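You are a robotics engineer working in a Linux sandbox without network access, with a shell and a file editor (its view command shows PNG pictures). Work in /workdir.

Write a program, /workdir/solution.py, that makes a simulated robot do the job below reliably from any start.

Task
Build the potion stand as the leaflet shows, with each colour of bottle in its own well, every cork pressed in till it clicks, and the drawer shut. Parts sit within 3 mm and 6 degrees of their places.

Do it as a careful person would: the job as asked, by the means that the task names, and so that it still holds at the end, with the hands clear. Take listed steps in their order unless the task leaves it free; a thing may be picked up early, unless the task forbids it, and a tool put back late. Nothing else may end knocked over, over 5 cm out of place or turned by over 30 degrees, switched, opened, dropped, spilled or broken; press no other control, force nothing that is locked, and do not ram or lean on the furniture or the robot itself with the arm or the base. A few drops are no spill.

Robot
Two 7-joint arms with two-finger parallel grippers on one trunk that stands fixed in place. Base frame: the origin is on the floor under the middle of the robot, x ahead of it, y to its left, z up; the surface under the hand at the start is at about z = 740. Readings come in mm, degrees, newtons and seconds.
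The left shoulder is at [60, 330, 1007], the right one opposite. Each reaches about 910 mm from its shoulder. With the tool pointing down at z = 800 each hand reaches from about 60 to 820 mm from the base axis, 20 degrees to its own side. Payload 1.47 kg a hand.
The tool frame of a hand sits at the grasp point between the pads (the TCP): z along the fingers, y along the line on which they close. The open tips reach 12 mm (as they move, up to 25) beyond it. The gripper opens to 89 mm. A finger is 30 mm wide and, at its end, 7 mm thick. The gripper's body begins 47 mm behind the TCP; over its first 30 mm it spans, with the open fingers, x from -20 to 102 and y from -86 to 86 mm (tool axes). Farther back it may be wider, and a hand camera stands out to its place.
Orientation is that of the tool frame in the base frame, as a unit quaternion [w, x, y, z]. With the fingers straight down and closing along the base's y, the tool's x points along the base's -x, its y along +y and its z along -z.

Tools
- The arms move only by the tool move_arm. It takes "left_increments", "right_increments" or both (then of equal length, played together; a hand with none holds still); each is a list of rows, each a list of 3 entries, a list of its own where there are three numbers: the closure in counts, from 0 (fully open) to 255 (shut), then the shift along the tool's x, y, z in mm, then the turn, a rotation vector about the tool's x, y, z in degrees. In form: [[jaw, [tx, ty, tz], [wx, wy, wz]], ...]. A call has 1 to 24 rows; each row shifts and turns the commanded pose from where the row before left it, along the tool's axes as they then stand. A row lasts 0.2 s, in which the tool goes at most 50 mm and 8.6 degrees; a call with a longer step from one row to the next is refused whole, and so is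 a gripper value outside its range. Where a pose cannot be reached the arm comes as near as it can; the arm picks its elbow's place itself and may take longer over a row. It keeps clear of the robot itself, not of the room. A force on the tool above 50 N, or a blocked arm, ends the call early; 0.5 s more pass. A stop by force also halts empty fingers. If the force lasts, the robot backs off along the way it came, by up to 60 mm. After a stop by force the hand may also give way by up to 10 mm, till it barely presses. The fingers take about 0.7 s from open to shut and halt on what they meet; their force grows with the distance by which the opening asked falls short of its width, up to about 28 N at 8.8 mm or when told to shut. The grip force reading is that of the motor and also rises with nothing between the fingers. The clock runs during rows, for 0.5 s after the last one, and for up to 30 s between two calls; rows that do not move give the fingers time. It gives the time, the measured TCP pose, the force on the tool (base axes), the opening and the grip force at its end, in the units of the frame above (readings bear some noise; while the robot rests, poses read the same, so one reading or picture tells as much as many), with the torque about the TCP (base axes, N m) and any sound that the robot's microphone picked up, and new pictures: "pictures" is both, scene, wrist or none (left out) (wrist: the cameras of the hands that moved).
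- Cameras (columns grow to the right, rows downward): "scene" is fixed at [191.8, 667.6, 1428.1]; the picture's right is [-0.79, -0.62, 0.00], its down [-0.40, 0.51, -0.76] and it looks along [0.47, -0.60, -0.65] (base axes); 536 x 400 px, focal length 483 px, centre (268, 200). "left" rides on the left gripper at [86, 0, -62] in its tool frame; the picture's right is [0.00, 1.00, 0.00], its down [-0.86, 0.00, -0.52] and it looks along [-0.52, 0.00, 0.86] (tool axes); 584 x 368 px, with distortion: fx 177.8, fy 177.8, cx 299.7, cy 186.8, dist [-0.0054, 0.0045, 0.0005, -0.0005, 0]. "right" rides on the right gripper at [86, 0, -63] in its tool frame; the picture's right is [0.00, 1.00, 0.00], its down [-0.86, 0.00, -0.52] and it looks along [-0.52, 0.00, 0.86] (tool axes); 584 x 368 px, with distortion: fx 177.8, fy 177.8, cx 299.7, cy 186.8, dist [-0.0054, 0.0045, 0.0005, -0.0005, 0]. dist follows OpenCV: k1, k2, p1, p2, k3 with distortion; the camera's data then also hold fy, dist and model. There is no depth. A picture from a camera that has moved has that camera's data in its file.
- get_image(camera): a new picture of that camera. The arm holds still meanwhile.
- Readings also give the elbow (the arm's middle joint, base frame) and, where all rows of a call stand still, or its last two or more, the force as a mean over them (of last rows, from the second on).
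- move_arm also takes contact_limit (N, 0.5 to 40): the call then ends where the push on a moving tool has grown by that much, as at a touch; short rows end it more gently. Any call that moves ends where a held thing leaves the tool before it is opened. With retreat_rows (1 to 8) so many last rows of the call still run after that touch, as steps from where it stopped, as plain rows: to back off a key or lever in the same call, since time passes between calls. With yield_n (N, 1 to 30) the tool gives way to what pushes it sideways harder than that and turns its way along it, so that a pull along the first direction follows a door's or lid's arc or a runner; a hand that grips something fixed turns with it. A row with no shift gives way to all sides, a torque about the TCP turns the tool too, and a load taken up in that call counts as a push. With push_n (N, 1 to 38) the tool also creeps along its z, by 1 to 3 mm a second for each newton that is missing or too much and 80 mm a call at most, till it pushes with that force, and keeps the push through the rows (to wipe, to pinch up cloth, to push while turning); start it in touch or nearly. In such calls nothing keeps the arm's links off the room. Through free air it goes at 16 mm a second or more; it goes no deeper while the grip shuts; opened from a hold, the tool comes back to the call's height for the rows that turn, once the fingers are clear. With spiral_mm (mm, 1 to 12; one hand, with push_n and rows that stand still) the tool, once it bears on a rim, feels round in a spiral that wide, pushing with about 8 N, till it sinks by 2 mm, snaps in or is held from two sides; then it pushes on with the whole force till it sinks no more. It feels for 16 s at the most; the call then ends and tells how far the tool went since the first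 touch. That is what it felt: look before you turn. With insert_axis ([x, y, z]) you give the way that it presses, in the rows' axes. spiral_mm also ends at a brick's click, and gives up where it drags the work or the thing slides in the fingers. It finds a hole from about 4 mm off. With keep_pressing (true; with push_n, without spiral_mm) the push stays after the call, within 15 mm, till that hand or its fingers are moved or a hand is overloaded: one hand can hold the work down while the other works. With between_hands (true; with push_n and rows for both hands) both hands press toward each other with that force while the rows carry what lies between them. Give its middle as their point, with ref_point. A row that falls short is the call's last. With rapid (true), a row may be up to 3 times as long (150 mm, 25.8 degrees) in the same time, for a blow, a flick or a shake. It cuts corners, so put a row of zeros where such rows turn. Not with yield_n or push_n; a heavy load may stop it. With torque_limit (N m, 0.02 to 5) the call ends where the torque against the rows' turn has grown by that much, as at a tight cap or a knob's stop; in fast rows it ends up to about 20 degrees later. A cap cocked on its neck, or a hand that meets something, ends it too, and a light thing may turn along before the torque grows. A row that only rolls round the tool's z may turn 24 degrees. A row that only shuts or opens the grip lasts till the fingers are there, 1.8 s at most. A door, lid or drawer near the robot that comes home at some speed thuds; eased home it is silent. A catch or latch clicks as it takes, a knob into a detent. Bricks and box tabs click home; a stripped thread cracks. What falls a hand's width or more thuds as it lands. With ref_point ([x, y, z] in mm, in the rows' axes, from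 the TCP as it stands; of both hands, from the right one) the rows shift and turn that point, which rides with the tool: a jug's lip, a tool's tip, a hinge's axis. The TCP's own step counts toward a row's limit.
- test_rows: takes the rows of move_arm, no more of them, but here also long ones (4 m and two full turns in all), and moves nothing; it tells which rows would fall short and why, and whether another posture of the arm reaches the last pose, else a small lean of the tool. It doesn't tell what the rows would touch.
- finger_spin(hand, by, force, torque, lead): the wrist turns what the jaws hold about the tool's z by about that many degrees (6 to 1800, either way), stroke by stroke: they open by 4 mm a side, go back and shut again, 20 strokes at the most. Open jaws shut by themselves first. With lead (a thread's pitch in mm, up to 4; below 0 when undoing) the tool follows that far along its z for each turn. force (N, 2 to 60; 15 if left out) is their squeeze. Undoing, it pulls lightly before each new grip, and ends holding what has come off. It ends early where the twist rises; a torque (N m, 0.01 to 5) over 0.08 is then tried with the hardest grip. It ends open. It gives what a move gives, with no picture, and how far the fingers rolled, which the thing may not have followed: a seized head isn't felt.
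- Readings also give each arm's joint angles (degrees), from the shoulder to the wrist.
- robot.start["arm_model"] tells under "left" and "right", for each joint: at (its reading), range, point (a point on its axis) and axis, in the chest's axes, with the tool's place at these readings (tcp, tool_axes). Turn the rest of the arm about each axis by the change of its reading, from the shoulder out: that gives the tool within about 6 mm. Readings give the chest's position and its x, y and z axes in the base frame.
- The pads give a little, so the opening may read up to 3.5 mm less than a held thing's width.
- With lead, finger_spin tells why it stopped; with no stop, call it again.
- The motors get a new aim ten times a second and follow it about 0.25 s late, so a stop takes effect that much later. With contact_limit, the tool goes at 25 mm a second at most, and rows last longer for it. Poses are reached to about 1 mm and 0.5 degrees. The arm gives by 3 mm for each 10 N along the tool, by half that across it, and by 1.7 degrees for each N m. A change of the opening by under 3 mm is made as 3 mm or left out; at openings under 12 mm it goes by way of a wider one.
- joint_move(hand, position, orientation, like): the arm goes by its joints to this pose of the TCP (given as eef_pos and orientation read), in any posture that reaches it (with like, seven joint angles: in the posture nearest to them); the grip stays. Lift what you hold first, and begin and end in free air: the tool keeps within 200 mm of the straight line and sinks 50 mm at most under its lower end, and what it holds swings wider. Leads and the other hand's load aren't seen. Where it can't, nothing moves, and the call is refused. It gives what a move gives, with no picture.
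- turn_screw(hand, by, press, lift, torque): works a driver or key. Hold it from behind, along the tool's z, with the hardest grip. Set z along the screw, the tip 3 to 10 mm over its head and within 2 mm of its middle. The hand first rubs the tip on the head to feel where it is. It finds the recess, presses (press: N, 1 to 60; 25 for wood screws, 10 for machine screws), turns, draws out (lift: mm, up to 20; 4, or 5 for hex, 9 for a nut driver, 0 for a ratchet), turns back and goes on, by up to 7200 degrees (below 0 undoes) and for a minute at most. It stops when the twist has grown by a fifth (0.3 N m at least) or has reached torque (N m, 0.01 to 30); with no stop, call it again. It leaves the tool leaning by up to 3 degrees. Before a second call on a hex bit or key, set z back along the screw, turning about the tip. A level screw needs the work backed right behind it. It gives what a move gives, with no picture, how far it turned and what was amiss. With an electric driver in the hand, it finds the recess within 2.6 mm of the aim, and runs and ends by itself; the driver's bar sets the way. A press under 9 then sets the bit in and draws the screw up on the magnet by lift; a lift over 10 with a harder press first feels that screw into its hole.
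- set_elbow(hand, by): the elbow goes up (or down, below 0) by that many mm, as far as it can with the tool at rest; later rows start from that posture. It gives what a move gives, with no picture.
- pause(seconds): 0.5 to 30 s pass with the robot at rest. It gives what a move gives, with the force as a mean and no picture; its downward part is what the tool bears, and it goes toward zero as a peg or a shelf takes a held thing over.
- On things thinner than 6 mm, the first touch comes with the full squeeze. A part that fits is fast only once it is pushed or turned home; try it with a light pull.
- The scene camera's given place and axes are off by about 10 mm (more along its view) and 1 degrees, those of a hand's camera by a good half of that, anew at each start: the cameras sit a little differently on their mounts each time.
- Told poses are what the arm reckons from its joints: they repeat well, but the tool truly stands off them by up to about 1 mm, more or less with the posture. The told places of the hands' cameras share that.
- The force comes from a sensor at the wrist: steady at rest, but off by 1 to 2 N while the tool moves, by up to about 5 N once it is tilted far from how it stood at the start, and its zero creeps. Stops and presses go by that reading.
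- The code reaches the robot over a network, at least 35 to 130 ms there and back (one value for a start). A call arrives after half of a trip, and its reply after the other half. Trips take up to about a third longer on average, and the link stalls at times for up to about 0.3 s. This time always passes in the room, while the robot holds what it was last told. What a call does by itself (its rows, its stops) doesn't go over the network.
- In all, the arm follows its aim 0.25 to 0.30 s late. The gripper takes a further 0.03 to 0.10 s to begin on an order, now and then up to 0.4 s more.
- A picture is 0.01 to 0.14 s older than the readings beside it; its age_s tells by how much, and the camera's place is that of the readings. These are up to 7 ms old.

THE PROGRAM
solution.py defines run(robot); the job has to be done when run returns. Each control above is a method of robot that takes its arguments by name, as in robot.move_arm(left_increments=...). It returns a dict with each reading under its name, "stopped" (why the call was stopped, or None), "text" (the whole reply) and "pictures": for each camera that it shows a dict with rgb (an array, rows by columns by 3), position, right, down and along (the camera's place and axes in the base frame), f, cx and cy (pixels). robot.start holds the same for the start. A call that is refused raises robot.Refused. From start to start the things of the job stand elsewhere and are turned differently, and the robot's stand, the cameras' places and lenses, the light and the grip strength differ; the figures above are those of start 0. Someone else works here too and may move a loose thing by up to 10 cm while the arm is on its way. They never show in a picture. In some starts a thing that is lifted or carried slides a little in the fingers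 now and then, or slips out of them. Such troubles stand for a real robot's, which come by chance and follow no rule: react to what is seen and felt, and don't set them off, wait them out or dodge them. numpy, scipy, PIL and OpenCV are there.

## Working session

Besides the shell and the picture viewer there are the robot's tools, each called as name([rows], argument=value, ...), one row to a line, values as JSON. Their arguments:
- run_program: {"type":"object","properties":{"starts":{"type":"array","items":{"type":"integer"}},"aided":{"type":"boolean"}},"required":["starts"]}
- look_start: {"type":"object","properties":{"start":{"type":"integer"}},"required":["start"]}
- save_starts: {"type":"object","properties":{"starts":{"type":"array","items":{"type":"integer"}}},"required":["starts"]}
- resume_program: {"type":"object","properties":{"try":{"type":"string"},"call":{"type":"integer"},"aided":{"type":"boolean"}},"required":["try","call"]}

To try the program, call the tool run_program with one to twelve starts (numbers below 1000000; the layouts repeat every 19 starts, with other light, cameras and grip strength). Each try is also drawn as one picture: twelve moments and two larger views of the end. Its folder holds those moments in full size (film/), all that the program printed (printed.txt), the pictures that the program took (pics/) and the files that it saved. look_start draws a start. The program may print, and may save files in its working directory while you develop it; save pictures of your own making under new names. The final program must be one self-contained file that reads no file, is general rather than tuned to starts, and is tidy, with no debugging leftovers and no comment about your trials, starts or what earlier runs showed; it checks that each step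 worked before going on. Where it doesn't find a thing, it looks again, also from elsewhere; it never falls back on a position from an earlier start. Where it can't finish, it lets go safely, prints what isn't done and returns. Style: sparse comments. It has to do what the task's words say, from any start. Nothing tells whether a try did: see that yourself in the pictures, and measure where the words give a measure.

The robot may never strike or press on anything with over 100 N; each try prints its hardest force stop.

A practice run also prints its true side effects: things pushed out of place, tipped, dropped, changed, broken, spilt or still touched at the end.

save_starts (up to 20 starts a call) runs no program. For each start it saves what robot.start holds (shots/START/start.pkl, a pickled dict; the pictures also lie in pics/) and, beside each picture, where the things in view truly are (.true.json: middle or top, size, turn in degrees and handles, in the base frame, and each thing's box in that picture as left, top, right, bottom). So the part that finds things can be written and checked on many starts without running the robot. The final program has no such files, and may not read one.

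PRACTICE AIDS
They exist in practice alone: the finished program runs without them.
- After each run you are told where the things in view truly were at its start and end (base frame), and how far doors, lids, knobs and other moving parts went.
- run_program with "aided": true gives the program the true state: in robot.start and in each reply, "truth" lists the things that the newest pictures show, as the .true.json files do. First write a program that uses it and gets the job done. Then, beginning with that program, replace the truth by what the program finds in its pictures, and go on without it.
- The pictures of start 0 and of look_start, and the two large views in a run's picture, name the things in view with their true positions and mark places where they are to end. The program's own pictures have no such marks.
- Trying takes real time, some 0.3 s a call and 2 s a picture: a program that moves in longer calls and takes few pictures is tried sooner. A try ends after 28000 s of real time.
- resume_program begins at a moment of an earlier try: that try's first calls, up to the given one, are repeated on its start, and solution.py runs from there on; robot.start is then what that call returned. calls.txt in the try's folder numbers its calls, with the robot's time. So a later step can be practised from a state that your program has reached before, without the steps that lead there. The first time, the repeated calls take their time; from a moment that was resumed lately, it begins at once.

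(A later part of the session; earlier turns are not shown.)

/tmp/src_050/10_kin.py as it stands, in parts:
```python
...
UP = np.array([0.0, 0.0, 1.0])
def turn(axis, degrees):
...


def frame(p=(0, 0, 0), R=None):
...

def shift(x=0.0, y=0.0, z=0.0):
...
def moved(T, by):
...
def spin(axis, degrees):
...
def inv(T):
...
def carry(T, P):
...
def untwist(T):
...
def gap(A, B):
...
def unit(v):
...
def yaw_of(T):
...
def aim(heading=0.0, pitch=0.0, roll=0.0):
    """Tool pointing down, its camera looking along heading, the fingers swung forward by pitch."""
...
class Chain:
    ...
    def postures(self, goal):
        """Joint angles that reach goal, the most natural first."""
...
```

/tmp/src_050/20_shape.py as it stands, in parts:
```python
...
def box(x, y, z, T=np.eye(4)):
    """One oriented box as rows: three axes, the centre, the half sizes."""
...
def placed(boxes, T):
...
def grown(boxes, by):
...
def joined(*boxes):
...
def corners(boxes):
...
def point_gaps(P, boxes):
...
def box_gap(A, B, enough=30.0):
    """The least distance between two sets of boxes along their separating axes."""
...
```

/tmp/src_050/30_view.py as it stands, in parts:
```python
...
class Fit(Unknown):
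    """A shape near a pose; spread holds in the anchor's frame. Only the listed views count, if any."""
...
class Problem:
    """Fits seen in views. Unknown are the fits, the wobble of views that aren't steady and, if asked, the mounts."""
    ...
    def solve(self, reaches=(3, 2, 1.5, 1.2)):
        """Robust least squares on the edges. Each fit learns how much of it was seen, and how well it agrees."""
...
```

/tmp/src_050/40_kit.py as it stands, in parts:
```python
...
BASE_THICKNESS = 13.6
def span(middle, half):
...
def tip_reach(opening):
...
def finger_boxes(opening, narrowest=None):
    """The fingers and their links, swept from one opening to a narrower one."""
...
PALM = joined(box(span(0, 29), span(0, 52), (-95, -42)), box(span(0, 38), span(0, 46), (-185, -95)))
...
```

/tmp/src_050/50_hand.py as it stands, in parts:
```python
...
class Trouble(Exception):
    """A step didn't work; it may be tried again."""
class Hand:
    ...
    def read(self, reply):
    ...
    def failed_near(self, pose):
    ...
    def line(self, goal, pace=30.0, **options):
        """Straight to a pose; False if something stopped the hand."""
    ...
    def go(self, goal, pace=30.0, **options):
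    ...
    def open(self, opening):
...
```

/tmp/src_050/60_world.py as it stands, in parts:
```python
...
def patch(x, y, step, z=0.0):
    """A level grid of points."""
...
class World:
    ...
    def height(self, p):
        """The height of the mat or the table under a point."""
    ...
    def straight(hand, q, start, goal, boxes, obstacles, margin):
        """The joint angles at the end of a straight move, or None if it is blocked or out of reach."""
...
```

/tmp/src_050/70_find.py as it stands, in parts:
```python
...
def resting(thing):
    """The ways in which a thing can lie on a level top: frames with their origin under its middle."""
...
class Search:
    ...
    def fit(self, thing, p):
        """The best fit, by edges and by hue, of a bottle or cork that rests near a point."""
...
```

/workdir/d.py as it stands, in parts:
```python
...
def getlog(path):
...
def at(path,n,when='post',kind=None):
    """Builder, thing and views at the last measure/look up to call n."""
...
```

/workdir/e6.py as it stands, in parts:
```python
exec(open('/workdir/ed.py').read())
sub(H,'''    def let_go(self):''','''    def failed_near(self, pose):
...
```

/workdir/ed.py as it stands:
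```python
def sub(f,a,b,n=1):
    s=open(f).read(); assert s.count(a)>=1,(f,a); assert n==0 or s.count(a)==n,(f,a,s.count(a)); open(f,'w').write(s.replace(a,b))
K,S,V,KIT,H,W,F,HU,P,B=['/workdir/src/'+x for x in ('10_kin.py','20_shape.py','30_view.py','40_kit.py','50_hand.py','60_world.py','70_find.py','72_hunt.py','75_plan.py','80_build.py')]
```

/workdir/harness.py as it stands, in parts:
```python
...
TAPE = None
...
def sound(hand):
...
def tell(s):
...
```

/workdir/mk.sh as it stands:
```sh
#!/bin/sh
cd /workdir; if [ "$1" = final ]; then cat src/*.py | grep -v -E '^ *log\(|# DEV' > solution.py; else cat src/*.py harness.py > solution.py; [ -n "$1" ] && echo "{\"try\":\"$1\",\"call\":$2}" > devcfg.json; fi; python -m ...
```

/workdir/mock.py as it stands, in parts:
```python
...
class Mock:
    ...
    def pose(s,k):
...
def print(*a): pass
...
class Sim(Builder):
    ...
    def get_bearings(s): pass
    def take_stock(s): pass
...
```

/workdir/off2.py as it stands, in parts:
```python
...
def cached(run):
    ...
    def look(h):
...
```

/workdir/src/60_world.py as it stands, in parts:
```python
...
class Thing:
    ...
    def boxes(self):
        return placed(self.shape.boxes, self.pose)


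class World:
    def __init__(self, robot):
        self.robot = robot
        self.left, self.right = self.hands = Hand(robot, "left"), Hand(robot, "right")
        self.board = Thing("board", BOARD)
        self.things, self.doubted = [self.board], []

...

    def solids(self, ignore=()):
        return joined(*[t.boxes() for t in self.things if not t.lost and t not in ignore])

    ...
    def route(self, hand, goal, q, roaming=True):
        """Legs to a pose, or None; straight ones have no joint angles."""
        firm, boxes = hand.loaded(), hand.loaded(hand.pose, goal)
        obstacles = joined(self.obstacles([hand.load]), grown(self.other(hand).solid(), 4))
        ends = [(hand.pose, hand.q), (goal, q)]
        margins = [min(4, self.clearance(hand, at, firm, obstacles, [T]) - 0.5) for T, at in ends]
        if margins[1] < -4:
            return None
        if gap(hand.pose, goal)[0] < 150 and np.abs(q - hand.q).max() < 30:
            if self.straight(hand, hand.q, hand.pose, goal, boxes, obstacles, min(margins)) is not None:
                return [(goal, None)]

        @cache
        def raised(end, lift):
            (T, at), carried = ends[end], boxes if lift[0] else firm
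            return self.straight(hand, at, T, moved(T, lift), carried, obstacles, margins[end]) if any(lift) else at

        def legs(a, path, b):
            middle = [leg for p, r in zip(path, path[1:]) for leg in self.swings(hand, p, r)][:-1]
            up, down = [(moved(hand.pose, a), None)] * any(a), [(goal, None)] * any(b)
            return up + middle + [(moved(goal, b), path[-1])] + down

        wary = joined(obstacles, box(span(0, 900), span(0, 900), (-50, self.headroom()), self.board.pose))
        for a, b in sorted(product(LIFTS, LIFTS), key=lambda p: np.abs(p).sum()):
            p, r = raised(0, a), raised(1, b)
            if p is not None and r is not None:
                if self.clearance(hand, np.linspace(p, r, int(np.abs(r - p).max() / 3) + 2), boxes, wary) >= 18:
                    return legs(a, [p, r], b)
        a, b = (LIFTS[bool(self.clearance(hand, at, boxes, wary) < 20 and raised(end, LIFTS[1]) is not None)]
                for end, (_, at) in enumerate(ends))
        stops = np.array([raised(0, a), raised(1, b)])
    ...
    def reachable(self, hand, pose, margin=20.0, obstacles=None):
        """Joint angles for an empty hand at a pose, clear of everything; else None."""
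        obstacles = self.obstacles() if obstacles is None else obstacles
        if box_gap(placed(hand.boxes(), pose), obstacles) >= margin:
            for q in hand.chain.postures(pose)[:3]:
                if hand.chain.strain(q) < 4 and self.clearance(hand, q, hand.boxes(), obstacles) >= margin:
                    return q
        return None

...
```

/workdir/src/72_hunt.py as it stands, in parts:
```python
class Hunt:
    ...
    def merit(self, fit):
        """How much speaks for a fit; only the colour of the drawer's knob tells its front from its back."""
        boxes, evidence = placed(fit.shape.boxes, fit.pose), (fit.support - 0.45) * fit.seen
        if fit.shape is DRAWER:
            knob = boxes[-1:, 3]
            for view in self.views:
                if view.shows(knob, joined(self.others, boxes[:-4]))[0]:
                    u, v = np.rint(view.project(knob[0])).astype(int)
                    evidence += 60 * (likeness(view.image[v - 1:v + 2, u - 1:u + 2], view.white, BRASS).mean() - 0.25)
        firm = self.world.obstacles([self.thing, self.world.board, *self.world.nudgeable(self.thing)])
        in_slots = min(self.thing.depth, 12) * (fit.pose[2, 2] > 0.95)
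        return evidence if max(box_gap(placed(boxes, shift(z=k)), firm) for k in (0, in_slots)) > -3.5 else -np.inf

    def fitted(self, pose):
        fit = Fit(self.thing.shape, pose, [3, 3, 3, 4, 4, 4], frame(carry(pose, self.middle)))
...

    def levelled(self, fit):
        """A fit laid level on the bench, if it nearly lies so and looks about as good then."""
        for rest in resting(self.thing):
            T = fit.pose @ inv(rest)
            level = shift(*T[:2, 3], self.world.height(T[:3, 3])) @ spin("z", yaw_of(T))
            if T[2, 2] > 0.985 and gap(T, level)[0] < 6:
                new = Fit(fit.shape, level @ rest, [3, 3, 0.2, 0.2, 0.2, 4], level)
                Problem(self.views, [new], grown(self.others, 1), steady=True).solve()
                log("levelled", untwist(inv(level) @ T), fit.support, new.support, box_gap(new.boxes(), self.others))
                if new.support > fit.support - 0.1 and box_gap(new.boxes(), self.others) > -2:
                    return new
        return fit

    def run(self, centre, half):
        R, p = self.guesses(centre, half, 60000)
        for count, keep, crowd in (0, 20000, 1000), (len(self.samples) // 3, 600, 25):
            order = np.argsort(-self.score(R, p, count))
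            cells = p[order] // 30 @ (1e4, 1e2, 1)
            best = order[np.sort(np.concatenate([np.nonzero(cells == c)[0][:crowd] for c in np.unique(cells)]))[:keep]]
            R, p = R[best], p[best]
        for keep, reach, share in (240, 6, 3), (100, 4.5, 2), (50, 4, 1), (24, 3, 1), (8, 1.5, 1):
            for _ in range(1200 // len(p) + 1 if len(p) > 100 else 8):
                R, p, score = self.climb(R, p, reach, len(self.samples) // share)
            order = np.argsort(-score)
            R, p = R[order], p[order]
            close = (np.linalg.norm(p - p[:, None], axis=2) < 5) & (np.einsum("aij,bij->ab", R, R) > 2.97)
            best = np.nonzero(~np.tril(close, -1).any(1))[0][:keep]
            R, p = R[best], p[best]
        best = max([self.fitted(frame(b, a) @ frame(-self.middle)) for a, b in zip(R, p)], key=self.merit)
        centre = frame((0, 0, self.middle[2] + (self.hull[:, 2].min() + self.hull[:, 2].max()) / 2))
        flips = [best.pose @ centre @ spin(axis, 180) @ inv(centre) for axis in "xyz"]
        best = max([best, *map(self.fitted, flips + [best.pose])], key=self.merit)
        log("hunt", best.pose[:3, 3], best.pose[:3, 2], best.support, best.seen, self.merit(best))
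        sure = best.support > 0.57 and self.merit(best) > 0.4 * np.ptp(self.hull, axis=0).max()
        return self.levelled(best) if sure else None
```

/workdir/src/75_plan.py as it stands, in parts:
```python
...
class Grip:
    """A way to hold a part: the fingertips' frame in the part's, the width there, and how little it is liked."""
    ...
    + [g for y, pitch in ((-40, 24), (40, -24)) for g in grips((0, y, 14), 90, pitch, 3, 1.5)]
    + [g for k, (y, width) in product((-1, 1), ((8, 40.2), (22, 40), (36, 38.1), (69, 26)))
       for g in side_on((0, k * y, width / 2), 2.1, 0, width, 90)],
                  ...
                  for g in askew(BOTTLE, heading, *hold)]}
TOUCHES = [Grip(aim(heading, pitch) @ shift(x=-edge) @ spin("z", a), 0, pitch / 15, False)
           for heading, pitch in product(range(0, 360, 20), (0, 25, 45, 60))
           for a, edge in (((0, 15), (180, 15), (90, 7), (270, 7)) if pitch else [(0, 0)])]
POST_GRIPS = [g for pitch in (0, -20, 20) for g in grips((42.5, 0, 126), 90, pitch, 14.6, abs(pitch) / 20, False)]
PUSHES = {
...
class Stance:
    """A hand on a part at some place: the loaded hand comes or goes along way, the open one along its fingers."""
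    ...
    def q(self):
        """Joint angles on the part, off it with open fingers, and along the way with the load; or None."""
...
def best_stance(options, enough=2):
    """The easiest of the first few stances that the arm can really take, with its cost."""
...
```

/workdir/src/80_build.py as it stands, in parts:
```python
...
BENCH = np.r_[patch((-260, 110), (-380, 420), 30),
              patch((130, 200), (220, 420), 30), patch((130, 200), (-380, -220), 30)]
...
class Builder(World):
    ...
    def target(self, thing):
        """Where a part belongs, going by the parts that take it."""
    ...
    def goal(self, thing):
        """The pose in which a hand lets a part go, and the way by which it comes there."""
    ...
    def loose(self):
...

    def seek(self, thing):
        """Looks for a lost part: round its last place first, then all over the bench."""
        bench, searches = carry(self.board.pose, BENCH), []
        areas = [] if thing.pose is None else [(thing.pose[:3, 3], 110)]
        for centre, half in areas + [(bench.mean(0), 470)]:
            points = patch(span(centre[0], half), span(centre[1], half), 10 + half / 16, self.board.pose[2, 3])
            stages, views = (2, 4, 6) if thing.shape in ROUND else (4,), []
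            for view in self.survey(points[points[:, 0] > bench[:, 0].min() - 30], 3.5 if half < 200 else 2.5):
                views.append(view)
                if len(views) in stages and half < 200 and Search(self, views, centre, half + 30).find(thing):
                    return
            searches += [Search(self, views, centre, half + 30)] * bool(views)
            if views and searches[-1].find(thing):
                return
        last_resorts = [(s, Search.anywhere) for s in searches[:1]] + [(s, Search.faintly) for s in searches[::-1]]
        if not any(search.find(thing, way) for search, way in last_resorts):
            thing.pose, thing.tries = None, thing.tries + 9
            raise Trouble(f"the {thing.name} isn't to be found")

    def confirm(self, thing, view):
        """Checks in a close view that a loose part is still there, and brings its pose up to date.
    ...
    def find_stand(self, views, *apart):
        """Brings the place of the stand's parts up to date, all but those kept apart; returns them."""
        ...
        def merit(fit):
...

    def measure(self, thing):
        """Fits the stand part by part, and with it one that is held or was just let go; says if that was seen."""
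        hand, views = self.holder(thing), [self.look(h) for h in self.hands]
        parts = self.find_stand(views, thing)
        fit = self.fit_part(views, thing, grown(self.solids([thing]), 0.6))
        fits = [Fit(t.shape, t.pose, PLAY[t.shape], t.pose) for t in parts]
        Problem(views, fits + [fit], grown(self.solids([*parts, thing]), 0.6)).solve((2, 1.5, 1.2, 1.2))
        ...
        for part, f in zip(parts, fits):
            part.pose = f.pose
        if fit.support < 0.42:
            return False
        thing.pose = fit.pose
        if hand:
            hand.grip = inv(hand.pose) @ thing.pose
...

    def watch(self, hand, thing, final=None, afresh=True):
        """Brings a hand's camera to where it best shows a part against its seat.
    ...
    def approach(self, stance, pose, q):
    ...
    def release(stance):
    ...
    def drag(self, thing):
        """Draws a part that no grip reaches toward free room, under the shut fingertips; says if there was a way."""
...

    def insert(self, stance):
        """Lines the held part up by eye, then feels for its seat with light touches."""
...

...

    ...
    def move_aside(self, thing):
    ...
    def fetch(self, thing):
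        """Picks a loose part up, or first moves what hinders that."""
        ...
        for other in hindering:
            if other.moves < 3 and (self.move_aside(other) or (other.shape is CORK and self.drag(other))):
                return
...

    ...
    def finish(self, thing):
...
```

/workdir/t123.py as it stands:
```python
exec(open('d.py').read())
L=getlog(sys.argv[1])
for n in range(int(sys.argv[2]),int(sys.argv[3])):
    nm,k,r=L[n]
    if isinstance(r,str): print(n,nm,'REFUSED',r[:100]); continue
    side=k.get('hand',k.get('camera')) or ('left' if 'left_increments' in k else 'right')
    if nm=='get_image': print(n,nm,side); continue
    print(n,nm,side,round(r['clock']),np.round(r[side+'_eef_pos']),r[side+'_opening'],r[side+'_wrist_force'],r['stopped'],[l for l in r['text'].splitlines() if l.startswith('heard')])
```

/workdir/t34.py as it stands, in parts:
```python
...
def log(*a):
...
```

```bash
cd /workdir; OMP_NUM_THREADS=1 python t123.py 053_start132 372 382;  OMP_NUM_THREADS=1 python t123.py 053_start132 418 426; grep -E "closed|pick sign" runs/053_start132/trace.txt | tail -16 | cut -c1-150; ls runs/053_start132/pics | awk -F_ '$1>=365 && $1<=425' | grep png | tr '\n' ' '; cat > t124.py <<'EOF'
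exec(open('d.py').read())
run='053_start132'; L=getlog(run)
for n0,n in ((375,378),(420,423),(452,455)):
    b,_,V=at(run,n0); s=b.sign
    for k in (n-1,n):
        nm,kw,r=L[k]; side='left' if 'left_increments' in kw else 'right'; h=getattr(b,side); ld=h.load; h.load=None; h.read(r)
        T=inv(s.pose)@h.pose@shift(z=tip_reach(h.opening))
        print(k,side,h.opening,'tips in sign frame',T[:3,3],'axis',T[:3,2],'close',T[:3,1],'tip z',(h.pose@shift(z=tip_reach(h.opening)))[2,3],'mat',b.board.pose[2,3],h.force)
EOF
OMP_NUM_THREADS=1 python t124.py
```

```text
 372 joint_move right 551 [614. -59. 916.] 30.8 [0.1, 0.4, -0.3] None []
 373 joint_move right 552 [ 594. -149.  926.] 30.8 [0.1, 0.1, -0.2] None []
 374 move_arm right 553 [ 595. -148.  816.] 30.8 [0.2, 0.4, -0.1] None []
 375 get_image right
 376 move_arm right 554 [ 594. -148.  804.] 30.8 [0.2, 0.1, -0.5] None []
 377 move_arm right 556 [ 595. -149.  772.] 31.2 [0.9, 0.0, 0.8] None []
 378 move_arm right 558 [ 593. -148.  772.] 0.0 [-1.4, 0.2, 2.9] None []
 379 move_arm right 559 [ 594. -148.  772.] 34.8 [0.1, 0.3, -0.4] None []
 380 move_arm right 560 [ 594. -148.  817.] 34.8 [0.3, 0.3, -0.2] None []
 381 move_arm right 562 [ 594. -149.  928.] 34.8 [0.0, 0.3, -0.2] None []
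 418 joint_move right 636 [ 594. -148.  926.] 30.8 [0.0, 0.2, -0.5] None []
 419 move_arm right 637 [ 594. -148.  816.] 30.8 [0.6, 0.4, 0.0] None []
 420 get_image right
 421 move_arm right 638 [ 593. -147.  803.] 30.8 [0.1, 0.3, -0.1] None []
 422 move_arm right 640 [ 593. -147.  773.] 30.8 [-0.3, 0.1, 2.7] None []
 423 move_arm right 641 [ 593. -147.  773.] 0.0 [0.1, 0.8, 3.3] None []
 424 move_arm right 642 [ 593. -147.  772.] 35.1 [1.0, -0.2, 2.4] None []
 425 move_arm right 643 [ 592. -147.  815.] 34.8 [0.2, 0.3, -0.4] None []
[370 533s] pick sign r tilt0 az120 cam0.0 room1.0 +5
[378 558s] closed 0.0 26 [ 0.9 -0.7 -1.4 -0.  -0.   0.1] [-1.4  0.2  2.9]
[412 606s] pick sign r tilt0 az161 cam-0.0 room1.3 +5
[423 641s] closed 0.0 26 [-0.6 -0.3 -2.1  0.2 -0.3  0.2] [0.1 0.8 3.3]
[443 664s] pick sign l tilt0 az5 cam-0.0 room1.1 +5
[455 703s] closed 0.0 26 [ 1.1 -0.2 -3.6  0.3  0.3 -0. ] [-1.7 -0.6  4.9]
[482 742s] pick sign l tilt0 az93 cam0.0 room1.1 +5
[497 783s] closed 0.0 26 [-0.1 -0.2 -2.8  0.1  0.2 -0.1] [-2.5  1.6  5.9]
[536 841s] pick sign l tilt0 az-169 cam0.0 room1.4 +5
[547 876s] closed 0.0 26 [ 1.5  1.  -3.   0.   0.3  0. ] [-3.3  0.   5.6]
[583 928s] pick sign l tilt0 az161 cam0.0 room0.9 +5
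[596 969s] closed 30.4 26 [-0.4 -0.2 -1.  -0.1 -0.1 -0.1] [-0.1  0.2  2.7]
[634 1024s] pick sign r tilt0 az114 cam0.0 room1.3 +5
[642 1057s] closed 0.0 26 [ 1.  -1.3 -2.4 -0.1 -0.  -0.1] [-2.3  0.4  6.1]
[709 1171s] pick sign r tilt0 az137 cam-0.0 room1.3 +5
[720 1205s] closed 0.0 26 [ 0.  -0.2 -0.7  0.2  0.1  0. ] [ 0.6  0.1 -0.2]
367_right.png 376_right.png 382_right.png 387_right.png 397_right.png 405_right.png 414_right.png 419_right.png  377 right 31.2 tips in sign frame [  0.04 -69.93  13.16] axis [ 1. -0.  0.] close [-0.   -0.01  1.  ] tip z 747.24 mat 745.4 [0.9 0.  0.8]
 378 right 0.0 tips in sign frame [ -1.   -68.5   11.25] axis [ 1. -0.  0.] close [-0. -0.  1.] tip z 748.28 mat 745.4 [-1.4  0.2  2.9]
 422 right 30.8 tips in sign frame [ -1.02 -68.08  12.25] axis [ 1. -0. -0.] close [-0.  0. -1.] tip z 748.41 mat 745.4 [-0.3  0.1  2.7]
 423 right 0.0 tips in sign frame [ -0.98 -67.58  12.25] axis [ 1. -0.  0.] close [ 0.  0. -1.] tip z 748.38 mat 745.4 [0.1 0.8 3.3]
 454 left 30.0 tips in sign frame [ -1.36 -70.28  15.04] axis [ 1. -0.  0.] close [ 0.  0. -1.] tip z 748.47 mat 745.4 [-0.2  0.9  3.5]
 455 left 0.0 tips in sign frame [ -2.18 -70.76  13.81] axis [ 1.   -0.    0.01] close [ 0.01  0.   -1.  ] tip z 749.28 mat 745.4 [-1.7 -0.6  4.9]
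```

```bash
cd /workdir; grep -n "def aim" -A8 src/10_kin.py; grep -n "def unit" -A3 src/10_kin.py; grep -n "def point_gaps" -A8 src/20_shape.py; grep -n "def joined" -A4 src/20_shape.py;  grep -n "def drag" -A36 src/80_build.py; grep -c "drag" runs/04*/trace.txt runs/03*/trace.txt 2>/dev/null | grep -v ":0" | head -20
```

```text
74:def aim(heading=0.0, pitch=0.0, roll=0.0):
75-    """Tool pointing down, its camera looking along heading, the fingers swung forward by pitch."""
76-    return spin("z", heading) @ spin("y", -pitch) @ spin("x", roll) @ np.diag([-1.0, 1, -1, 1])
77-
78-
79-# ---------------------------------------------------------------- arm kinematics
80-
81-class Chain:
82-    def __init__(self, start, side):
65:def unit(v):
66-    v = np.asarray(v, float)
67-    return v / np.maximum(np.linalg.norm(v, axis=-1, keepdims=True), 1e-9)
68-
52:def point_gaps(P, boxes):
53-    axes = boxes[:, :3].transpose(1, 0, 2)
54-    d = np.abs(P @ axes.transpose(0, 2, 1) - (axes * boxes[:, 3]).sum(2)[:, None]) - boxes[:, 4].T[:, None]
55-    return np.sqrt((np.maximum(d, 0) ** 2).sum(0)) + np.minimum(d.max(0), 0)
56-
57-
58-def box_gap(A, B, enough=30.0):
59-    """The least distance between two sets of boxes along their separating axes."""
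60-    i, j = np.nonzero(point_gaps(A[:, 3], B) - np.linalg.norm(A[:, 4], axis=1)[:, None] < enough)
24:def joined(*boxes):
25-    return np.concatenate([np.zeros((0, 5, 3)), *boxes])
26-
27-
28-def drum(r, z, T=np.eye(4)):
452:    def drag(self, thing):
453-        """Draws a part that no grip reaches toward free room, under the shut fingertips; says if there was a way."""
454-        boxes, solids, obstacles = thing.boxes(), self.solids([thing]), self.obstacles([thing])
455-        above, rays = corners(boxes).mean(0) + 1000 * UP, patch(span(0, 24), span(0, 24), 2, -1000)
456-        hits = first_hit(above, rays, boxes)
457-        k = np.argmin(np.linalg.norm(rays, axis=1) + (hits > 1))
458-        top = above + min(1, hits[k]) * rays[k]
459-
460-        def room(way):
461-            gaps = [box_gap(placed(boxes, frame(way * t)), solids, 36) for t in (0.15, 0.4, 0.7, 1)]
462-            return gaps[-1] + 3 * min(0, *gaps) + min(0, carry(inv(self.board.pose), top + way)[0] + 170)
463-
464-        ways = [max([turn("z", a) @ (d, 0, 0) for d in (45, 32, 20, 10)], key=room) for a in range(0, 360, 15)]
465-        for way in sorted(ways, key=room, reverse=True)[:6]:
466-            _, stance = best_stance([Stance(hand, touch, frame(top), way, obstacles, [2])
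467-                                     for hand, touch in product(self.hands, TOUCHES)])
468-            if stance and room(way) > 0:
469-                hand = stance.hand
470-                log("drag", thing.name, tell(stance), top, way, room(way))
471-                hand.open(0)
472-                self.approach(stance, stance.off, stance.q[1])
473-                self.confirm(thing, self.look(hand))
474-                thing.lost, thing.moves = True, thing.moves + 1
475-                hand.failures.append(stance.pose)
476-                if not hand.line(moved(stance.pose, -5 * UP), 3, contact_limit=2):
477-                    hand.line(moved(hand.aimed, -2.3 * UP))
478-                    log("down", hand.pose[:3, 3] - stance.pose[:3, 3], hand.force)
479-                    hand.line(moved(hand.aimed, way), 1.9, contact_limit=9)
480-                    log("slid", hand.pose[:3, 3] - stance.pose[:3, 3], hand.force, hand.stopped)
481-                    hand.line(moved(hand.aimed, 6 * UP), 3)
482-                hand.go(hand.aimed @ shift(z=-45))
483-                return True
484-        return False
485-
486-    def draw_stand(self, thing):
487-        """Draws the stand forward by a post if a part lies in the narrow gap behind it; says if there was a way."""
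488-        x, y, _ = carry(inv(self.base.pose), corners(thing.boxes()).mean(0))
runs/032_start66/trace.txt:5
```

```bash
cd /workdir; grep -E "drag|found cork" runs/032_start66/trace.txt | sed -n '1,18p' | cut -c1-160
```

```text
[115 162s] found cork of the yellow bottle [449.4 130.7 753.5] [-1.  -0.3 -0. ] 0.67
[115 162s] found cork of the pink bottle [334.8 186.6 753.4] [ 0.9 -0.3 -0. ] 0.67
[115 162s] found cork of the green bottle [387.1  14.5 753. ] [-0.2 -1.  -0. ] 0.66
[115 162s] found cork of the red bottle [561.5 145.6 752.6] [0.9 0.4 0. ] 0.67
[115 162s] found cork of the blue bottle [539.4 365.3 748.7] [-0.5 -0.9 -0. ] 0.58
[359 528s] found cork of the green bottle [324.9 -20.1 751.8] [ 0.7  0.7 -0.1] 0.67
[445 663s] drag drawer r tilt25 az140 cam-0.0 room8.0 +2 [597.5 -88.6 827.5] [-11.6  43.5   0. ] 2.96
[481 737s] drag drawer r tilt25 az140 cam-0.0 room8.0 +2 [597.9 -88.3 826.8] [-11.6  43.5   0. ] 3.0
[524 821s] drag drawer r tilt25 az140 cam-0.0 room8.0 +2 [598.  -87.9 826.8] [-11.6  43.5   0. ] 2.37
[590 958s] drag drawer r tilt25 az140 cam-0.0 room8.0 +2 [597.9 -83.8 827.2] [-11.6  43.5   0. ] 2.03
[630 1039s] drag drawer r tilt25 az140 cam-0.0 room8.0 +2 [598.  -84.9 827. ] [-11.6  43.5   0. ] 1.09
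[1196 1859s] found cork of the blue bottle [406.4 121.3 754.1] [ 0.7  0.7 -0. ] 0.68
```

```bash
cd /workdir; cat > /tmp/e.py <<'EOF'
exec(open('/workdir/ed.py').read())
s=open(B).read()
a=s.index('    def drag(self, thing):'); b=s.index('    def insert(self, stance):')
s=s[:a]+'''    def nudges(self, thing, way):
        """Yields stances from which shut fingertips push a part along a way by its foot, the most central first."""
        boxes, obstacles, hull = thing.boxes(), self.obstacles([thing]), corners(thing.boxes())
        middle, foot = hull.mean(0), max(hull[:, 2].min(), self.height(hull.mean(0)))
        P = patch(span(middle[0], 110), span(middle[1], 110), 3, foot + 2)
        apart = point_gaps(P, boxes).min(1)
        P = P[(apart > 3) & (apart < 14) & (point_gaps(P + 0.45 * way, boxes).min(1) < 0)]
        P = P[point_gaps(P, self.solids([thing])).min(1) > 5]
        P = P[np.argsort(np.abs(np.cross(P - middle, unit(way))[:, 2]))]
        for p in P[::len(P) // 12 + 1]:
            touches = [t for t in TOUCHES if unit(t.pose[:2, 2]) @ unit(way[:2]) < -0.65
                       and box_gap(placed(joined(finger_boxes(0), PALM), frame(p) @ t.pose), boxes) > 2.5]
            _, stance = best_stance([Stance(hand, touch, frame(p), way, obstacles, [2])
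                                     for hand, touch in product(self.hands, touches) if not hand.failed_near(frame(p) @ touch.pose)])
            if stance:
                yield stance

    def push_out(self, thing):
        """Pushes a part that no grip reaches toward free room; says if there was a way."""
        boxes, solids, believed = thing.boxes(), self.solids([thing]), thing.pose

        def room(way):
            gaps = [box_gap(placed(boxes, frame(way * t)), solids, 36) for t in (0.15, 0.4, 0.7, 1)]
            return gaps[-1] + 3 * min(0, *gaps) + min(0, carry(inv(self.board.pose), believed[:3, 3] + way)[0] + 170)

        ways = [max([turn("z", a) @ (d, 0, 0) for d in (45, 32, 20)], key=room) for a in range(0, 360, 15)]
        ways = sorted([way for way in ways if room(way) > 0], key=room, reverse=True)
        stance = next((s for way in ways for s in self.nudges(thing, way)), None)
        if stance:
            hand = stance.hand
            log("push", thing.name, tell(stance), carry(inv(thing.pose), stance.at[:3, 3]), stance.way, room(stance.way))
            hand.open(0)
            self.approach(stance, stance.off, stance.q[1])
            self.confirm(thing, self.look(hand))
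            thing.lost, thing.moves = True, thing.moves + 1
            hand.failures.append(stance.pose)
            start = moved(stance.pose, (carry(thing.pose @ inv(believed), stance.at[:3, 3]) - stance.at[:3, 3]) * (1, 1, 0))
            if hand.line(moved(start, 2 * UP), 3, contact_limit=4):
                hand.line(moved(start, -4 * UP), 1, contact_limit=2)
                log("down", hand.pose[:3, 3] - start[:3, 3], hand.force, hand.stopped)
                hand.line(moved(hand.aimed, stance.way - UP), 1.9, contact_limit=9)
                log("slid", hand.pose[:3, 3] - start[:3, 3], hand.force, hand.stopped)
                hand.line(moved(hand.aimed, 4 * (UP - unit(stance.way))), 3)
            hand.go(hand.aimed @ shift(z=-45))
        return stance is not None

    def draw_stand(self, thing):
        """Draws the stand off by a post if a part lies in the narrow gap behind it; says if there was a way."""
        x, y, _ = carry(inv(self.base.pose), corners(thing.boxes()).mean(0))
        way = (carry(self.board.pose, (-41, -20 * np.sign(y), 0)) - self.base.pose[:3, 3]) * (1, 1, 0)
        if x < 45 or abs(y) > 150 or way @ self.board.pose[:3, 0] > -10 or self.base.moves > 2:
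            return False
        drawn = placed(self.base.boxes(), frame(way))
        if any(self.move_aside(t) for t in self.loose() if t is not thing and box_gap(t.boxes(), drawn) < 4):
            return True
        _, stance = best_stance([Stance(hand, grip, side.pose, np.zeros(3), self.obstacles([side]), [20])
                                 for hand, grip, side in product(self.hands, POST_GRIPS, self.sides) if side.done])
        if stance:
            hand, post = stance.hand, inv(self.base.pose) @ stance.pose
            log("draw", tell(stance), way)
            hand.open(stance.opening)
            self.approach(stance, stance.off, stance.q[1])
            self.find_stand([self.look(hand)])
            thing.lost, self.base.moves = True, self.base.moves + 1
            if gap(self.base.pose @ post, stance.pose)[0] < 10 and hand.line(self.base.pose @ post, contact_limit=4):
                hand.open(0)
                log("post", hand.opening, hand.force)
                hand.line(moved(hand.aimed, way), 1.9, contact_limit=12)
                log("pulled", hand.pose[:3, 3] - stance.pose[:3, 3], hand.force, hand.stopped, sound(hand))
                self.base.pose = moved(self.base.pose, (hand.pose - stance.pose)[:3, 3])
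            self.release(stance)
            self.find_stand([self.look(hand)])
            log("drawn", (inv(self.board.pose) @ self.base.pose)[:3, 3], yaw_of(inv(self.board.pose) @ self.base.pose))
        return stance is not None

'''+s[b:]
s=s.replace('self.drag(','self.push_out(')
open(B,'w').write(s)
sub(P,'''TOUCHES = [Grip(aim(heading, pitch) @ shift(x=-edge) @ spin("z", a), 0, pitch / 15, False)
           for heading, pitch in product(range(0, 360, 20), (0, 25, 45, 60))
           for a, edge in (((0, 15), (180, 15), (90, 7), (270, 7)) if pitch else [(0, 0)])]
''','''TOUCHES = [Grip(aim(heading, pitch) @ shift(x=-edge) @ spin("z", a), 0, pitch / 30, False)
           for heading, pitch in product(range(0, 360, 20), (5, 18, 32))
           for a, edge in ((0, 15), (180, 15), (90, 7), (270, 7))]
''')
sub(P,'(69, 26)','(75, 26)')

# where a lost part may have stuck
sub(W,'''    def solids(self, ignore=()):
''','''    def suspect(self):
        """The seats over which parts were lost: these may have dropped into them."""
        lost = [t for t in self.things if t.lost and t.pose is not None and t.hosts and t.hosts[0].done]
        seats = [(t, t.hosts[0].pose @ inv(t.hosts[0].seat) @ t.seat) for t in lost]
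        return joined(*[grown(placed(t.shape.boxes, T), 12) for t, T in seats if gap(t.pose, T)[0] < 90])

    def solids(self, ignore=()):
''')
sub(W,'''        if gap(hand.pose, goal)[0] < 150 and np.abs(q - hand.q).max() < 30:
            if self.straight(hand, hand.q, hand.pose, goal, boxes, obstacles, min(margins)) is not None:
''','''        wary = joined(obstacles, self.suspect())
        if gap(hand.pose, goal)[0] < 150 and np.abs(q - hand.q).max() < 30:
            if self.straight(hand, hand.q, hand.pose, goal, boxes, wary, min(margins)) is not None:
''')
sub(W,'''        wary = joined(obstacles, box(span(0, 900)''','''        wary = joined(wary, box(span(0, 900)''')
sub(W,'''        obstacles = self.obstacles() if obstacles is None else obstacles
''','''        obstacles = joined(self.obstacles() if obstacles is None else obstacles, self.suspect())
''')
sub(B,'''        bench, searches = carry(self.board.pose, BENCH), []
''','''        if thing is self.sign and len(self.suspect()) and self.dropped_in(thing):
            return
        bench, searches = carry(self.board.pose, BENCH), []
''')
sub(B,'''    def seek(self, thing):
''','''    def dropped_in(self, thing):
        """Whether a part that was lost over its seat is seen in it or on it."""
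        thing.pose = self.target(thing)
        for hand in self.hands:
            self.watch(hand, thing)
        thing.lost = not self.measure(thing, 0.6)
        return not thing.lost

    def seek(self, thing):
''')
sub(B,'''    def measure(self, thing):
''','''    def measure(self, thing, least=0.42):
''')
sub(B,'''        if fit.support < 0.42:
            return False
''','''        if fit.support < least:
            return False
''')
sub(HU,'''        in_slots = min(self.thing.depth, 12) * (fit.pose[2, 2] > 0.95)
''','''        in_slots = min(self.thing.depth, 12) * (fit.pose[2, 2] > 0.95)
        if not self.levels(fit) and box_gap(boxes, self.others) > 4:
            evidence = min(evidence, evidence / 2)
''')
sub(HU,'''    def levelled(self, fit):
        """A fit laid level on the bench, if it nearly lies so and looks about as good then."""
        for rest in resting(self.thing):
            T = fit.pose @ inv(rest)
            level = shift(*T[:2, 3], self.world.height(T[:3, 3])) @ spin("z", yaw_of(T))
            if T[2, 2] > 0.985 and gap(T, level)[0] < 6:
                new = Fit(fit.shape, level @ rest, [3, 3, 0.2, 0.2, 0.2, 4], level)
                Problem(self.views, [new], grown(self.others, 1), steady=True).solve()
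                log("levelled", untwist(inv(level) @ T), fit.support, new.support, box_gap(new.boxes(), self.others))
                if new.support > fit.support - 0.1 and box_gap(new.boxes(), self.others) > -2:
                    return new
        return fit
''','''    def levels(self, fit):
        """The poses in which the thing would rest on the bench that are near a fit."""
        feet = [(fit.pose @ inv(rest), rest) for rest in resting(self.thing)]
        return [shift(*T[:2, 3], self.world.height(T[:3, 3])) @ spin("z", yaw_of(T)) @ rest for T, rest in feet
                if T[2, 2] > 0.975 and abs(T[2, 3] - self.world.height(T[:3, 3])) < 8]

    def levelled(self, fit):
        """A fit laid level on the bench, if it nearly lies so and looks about as good then."""
        for pose in self.levels(fit):
            new = Fit(fit.shape, pose, [3, 3, 0.2, 0.2, 0.2, 4], frame(carry(pose, self.middle)))
            Problem(self.views, [new], grown(self.others, 1), steady=True).solve()
            log("levelled", untwist(inv(pose) @ fit.pose), fit.support, new.support, box_gap(new.boxes(), self.others))
            if new.support > fit.support - 0.06 and box_gap(new.boxes(), self.others) > -3.1:
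                return new
        return fit
''')
sub(HU,'''        sure = best.support > 0.57 and self.merit(best) > 0.4 * np.ptp(self.hull, axis=0).max()
        return self.levelled(best) if sure else None
''','''        near = self.thing.pose is not None and np.linalg.norm((best.pose - self.thing.pose)[:2, 3]) < 110
        needed = (0.25 if near and best.support > 0.66 else 0.4) * np.ptp(self.hull, axis=0).max()
        return self.levelled(best) if best.support > 0.57 and self.merit(best) > needed else None
''')
EOF
python /tmp/e.py; ./mk.sh; cat > t125.py <<'EOF'
exec(open('d.py').read()); exec(open('off2.py').read()); run=sys.argv[1]
b,V=cached(run); print(b.board.pose[:3,3])
for t in b.parts: t.lost=True; t.pose=None
for h in b.hands:
    x,y,z=h.chain.points[0]; h.pose=h.aimed=shift(x+170,y*1.7,z+80)@aim(0); h.q=h.chain.postures(h.pose)[0]; h.open=lambda o:None
def stop(stance,pose,q): raise Trouble('would approach')
b.approach=stop
s=b.sign
for k,rest in enumerate(resting(s)):
  print('arch toward',np.round(rest[:3,2]))
  for x,y in ((102,-35),(101,3),(97,15),(99,45),(93,7),(88,-20),(81,10),(72,-30),(62,20)):
    b.base.pose=b.board.pose@shift(-39,-19*np.sign(y),BASE_THICKNESS)
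    for t in [*b.sides,*b.shelves]:
        t.pose=b.base.pose@t.seat; t.placed=t.done=True; t.lost=False
    s.pose=b.board.pose@shift(x,y,0)@rest; s.lost=False; t=time.time()
    try: b.fetch(s)
    except Trouble as e: print('   ',x,y,e,time.time()-t)
EOF
OMP_NUM_THREADS=1 python t125.py 049_start131 2>&1 | cut -c1-160
```

```text
 [587.73  51.7  746.2 ]
 arch toward [1. 0. 0.]
push sign l tilt18 az-80 cam0.3 room1.0 +2 [ -0.5 -82.9  17.8] [-11.6  43.5   0. ] 10.92
     102 -35 would approach 2.4
push sign l tilt18 az-60 cam0.3 room1.0 +2 [ -0.5 -82.8  20.8] [-22.6  22.6   0. ] 22.74
     101 3 would approach 1.41
push sign r tilt5 az-80 cam-0.1 room1.8 +2 [ -0.5 -79.9  11.7] [-14.1  14.1   0. ] 18.2
     97 15 would approach 3.31
push sign l tilt18 az60 cam-0.3 room1.1 +2 [-0.5 82.9 22.6] [ -0. -20.   0.] 1.8
     99 45 would approach 2.3
push sign l tilt18 az80 cam-0.3 room1.8 +2 [-0.5 79.9 22.6] [-22.6 -22.6   0. ] 29.79
     93 7 would approach 0.71
pick sign r tilt0 az-82 cam-0.0 room1.0 +9
     88 -20 would approach 6.45
pick sign l tilt0 az-82 cam0.0 room1.0 +16
     81 10 would approach 2.8
pick sign r tilt0 az-82 cam-0.0 room1.0 +16
     72 -30 would approach 8.43
pick sign l tilt0 az-82 cam0.0 room1.0 +16
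     62 20 would approach 2.58
 arch toward [-1.  0.  0.]
     102 -35 no grip for the sign 1.57
push sign l tilt32 az60 cam0.5 room1.7 +2 [ 0.5 82.9 17.8] [-16.  -27.7   0. ] 15.75
     101 3 would approach 2.03
push sign l tilt5 az80 cam-0.0 room1.3 +2 [ 0.5 88.9 14.8] [-22.5 -39.    0. ] 26.16
     97 15 would approach 1.51
push sign l tilt18 az-60 cam0.3 room1.7 +2 [  0.5 -88.9  19.5] [ 0. 32.  0.] 2.19
     99 45 would approach 1.89
push sign l tilt5 az80 cam-0.0 room1.8 +2 [ 0.5 82.9 11.8] [-22.6 -22.6   0. ] 29.79
     93 7 would approach 1.46
push sign r tilt5 az-80 cam0.0 room1.7 +2 [  0.5 -85.8   7.5] [-16.   27.7   0. ] 29.15
     88 -20 would approach 1.2
push sign l tilt5 az80 cam-0.0 room1.8 +2 [ 0.5 80.   2.7] [-10.  -17.3   0. ] 29.82
     81 10 would approach 0.85
pick sign r tilt0 az-82 cam-0.0 room1.0 +9
     72 -30 would approach 11.19
pick sign l tilt0 az-82 cam0.0 room1.0 +16
     62 20 would approach 7.56
```

```bash
cd /workdir; cat > /tmp/e.py <<'EOF'
exec(open('/workdir/ed.py').read())
sub(W,'''        """The seats over which parts were lost: these may have dropped into them."""
        lost = [t for t in self.things if t.lost and t.pose is not None and t.hosts and t.hosts[0].done]
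        seats = [(t, t.hosts[0].pose @ inv(t.hosts[0].seat) @ t.seat) for t in lost]
        return joined(*[grown(placed(t.shape.boxes, T), 12) for t, T in seats if gap(t.pose, T)[0] < 90])
''','''        """The room of the parts that may have dropped into their seats."""
        return joined(*[grown(placed(t.shape.boxes, t.seated()), 12) for t in self.things if t.lost_at_seat()])
''')
sub(W,'''        return placed(self.shape.boxes, self.pose)
''','''        return placed(self.shape.boxes, self.pose)

    def seated(self):
        return self.hosts[0].pose @ inv(self.hosts[0].seat) @ self.seat

    def lost_at_seat(self):
        ready = self.hosts and self.hosts[0].done
        return self.lost and ready and self.pose is not None and gap(self.pose, self.seated())[0] < 90
''')
sub(B,'if thing is self.sign and len(self.suspect()) and self.dropped_in(thing):','if thing is self.sign and thing.lost_at_seat() and self.dropped_in(thing):')
sub(B,'''        boxes, solids, believed = thing.boxes(), self.solids([thing]), thing.pose

        def room(way):
            gaps = [box_gap(placed(boxes, frame(way * t)), solids, 36) for t in (0.15, 0.4, 0.7, 1)]
''','''        boxes, solids, believed = thing.boxes(), self.solids([thing]), thing.pose
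        tight = box_gap(boxes, solids, 0) - 1

        def room(way):
            gaps = [box_gap(placed(boxes, frame(way * t)), solids, 36) - tight for t in (0.15, 0.4, 0.7, 1)]
''')
sub(B,'''            _, stance = best_stance([Stance(hand, touch, frame(p), way, obstacles, [2])
                                     for hand, touch in product(self.hands, touches) if not hand.failed_near(frame(p) @ touch.pose)])
''','''            options = [Stance(hand, touch, frame(p), way, obstacles, [2]) for hand in self.hands for touch in touches]
            _, stance = best_stance([s for s in options if s.cost < np.inf and s.hand.failed_near(s.pose) < 2])
''')
sub(B,'''            start = moved(stance.pose, (carry(thing.pose @ inv(believed), stance.at[:3, 3]) - stance.at[:3, 3]) * (1, 1, 0))
''','''            start = moved(stance.pose, (thing.pose @ inv(believed) @ stance.at - stance.at)[:3, 3] * (1, 1, 0))
''')
EOF
python /tmp/e.py
cat > hook.py <<'EOF'
_rng = np.random.default_rng(int(abs(TAPE.start["left_eef_pos"][0] * 1000 + TAPE.start["right_eef_pos"][1] * 10)) + 1)
_oi, _of, _done = Builder.insert, Builder.feel, []
def _insert(s, stance):
    hand, thing = stance.hand, stance.hand.load
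    if thing is s.sign and not _done:
        _done.append(1)
        variant = inv(s.goal(thing)[0]) @ stance.at
        before = moved(s.goal(thing)[0] @ variant @ inv(hand.grip), stance.way)
        s.approach(stance, before, stance.q[2])
        off, tilt = np.array([_rng.uniform(20, 40), _rng.uniform(-35, 35), 8]), _rng.choice([-1, -1, -1, 1]) * _rng.uniform(10, 24)
        c = frame(thing.pose[:3, 3])
        hand.line(moved(c @ spin("y", tilt) @ inv(c) @ hand.aimed, s.base.pose[:3, :3] @ off))
        log("DROP", off, tilt); print("drop", off, tilt)
        hand.open(hand.width + 24); hand.open(0)
    return _oi(s, stance)
def _feel(s, hand, *a):
    if hand.load is s.sign and len(_done) == 1:
        _done.append(1)
        off = np.array([_rng.uniform(-0.6, 0.6), _rng.choice([0, 0, 7, -7]), _rng.uniform(0, 3)])
        hand.line(moved(hand.aimed, s.base.pose[:3, :3] @ off))
        log("DROP", off); print("drop", off)
        hand.open(hand.width + 12); hand.line(hand.aimed @ shift(z=-26)); hand.open(0)
    return _of(s, hand, *a)
Builder.insert, Builder.feel = _insert, _feel
def _build(s):
    s.get_bearings(); s.take_stock()
    for thing in s.parts[:5]: s.finish(thing)
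Builder.build = _build
EOF
./mk.sh; OMP_NUM_THREADS=1 python t125.py 049_start131 2>&1 | cut -c1-160 | grep -v "would"; mv hook.py hook_sign.py; OMP_NUM_THREADS=1 timeout 400 python mock.py 0 2 0.15 2>&1 | cut -c1-200 | tail -8; mv hook_sign.py hook.py
```

```text
 [587.73  51.7  746.2 ]
 arch toward [1. 0. 0.]
push sign l tilt18 az-80 cam0.3 room1.0 +2 [ -0.5 -82.9  17.8] [-11.6  43.5   0. ] 12.7
push sign l tilt18 az-60 cam0.3 room1.0 +2 [ -0.5 -82.8  20.8] [-22.6  22.6   0. ] 23.79
push sign r tilt5 az-80 cam-0.1 room1.8 +2 [ -0.5 -79.9  11.7] [-14.1  14.1   0. ] 19.2
push sign l tilt18 az60 cam-0.3 room1.1 +2 [-0.5 82.9 22.6] [ -0. -20.   0.] 2.8
push sign l tilt18 az80 cam-0.3 room1.8 +2 [-0.5 79.9 22.6] [-22.6 -22.6   0. ] 30.79
pick sign r tilt0 az-82 cam-0.0 room1.0 +9
pick sign l tilt0 az-82 cam0.0 room1.0 +16
pick sign r tilt0 az-82 cam-0.0 room1.0 +16
pick sign l tilt0 az-82 cam0.0 room1.0 +16
 arch toward [-1.  0.  0.]
push sign l tilt18 az80 cam-0.3 room1.8 +2 [ 0.5 79.8 23.8] [ -0. -20.   0.] 0.93
push sign l tilt32 az60 cam0.5 room1.7 +2 [ 0.5 82.9 17.8] [-16.  -27.7   0. ] 16.8
push sign l tilt5 az80 cam-0.0 room1.3 +2 [ 0.5 88.9 14.8] [-22.5 -39.    0. ] 27.16
push sign l tilt18 az-60 cam0.3 room1.7 +2 [  0.5 -88.9  19.5] [ 0. 32.  0.] 3.19
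push sign l tilt5 az80 cam-0.0 room1.8 +2 [ 0.5 82.9 11.8] [-22.6 -22.6   0. ] 30.79
push sign r tilt5 az-80 cam0.0 room1.7 +2 [  0.5 -85.8   7.5] [-16.   27.7   0. ] 30.15
push sign l tilt5 az80 cam-0.0 room1.8 +2 [ 0.5 80.   2.7] [-10.  -17.3   0. ] 30.82
pick sign r tilt0 az-82 cam-0.0 room1.0 +9
pick sign l tilt0 az-82 cam0.0 room1.0 +16
0 L0 31s calls 398 short 0 ev 0 {} ok  
1 L1 59s calls 440 short 0 ev 2 {'set down': 1} ok  
```

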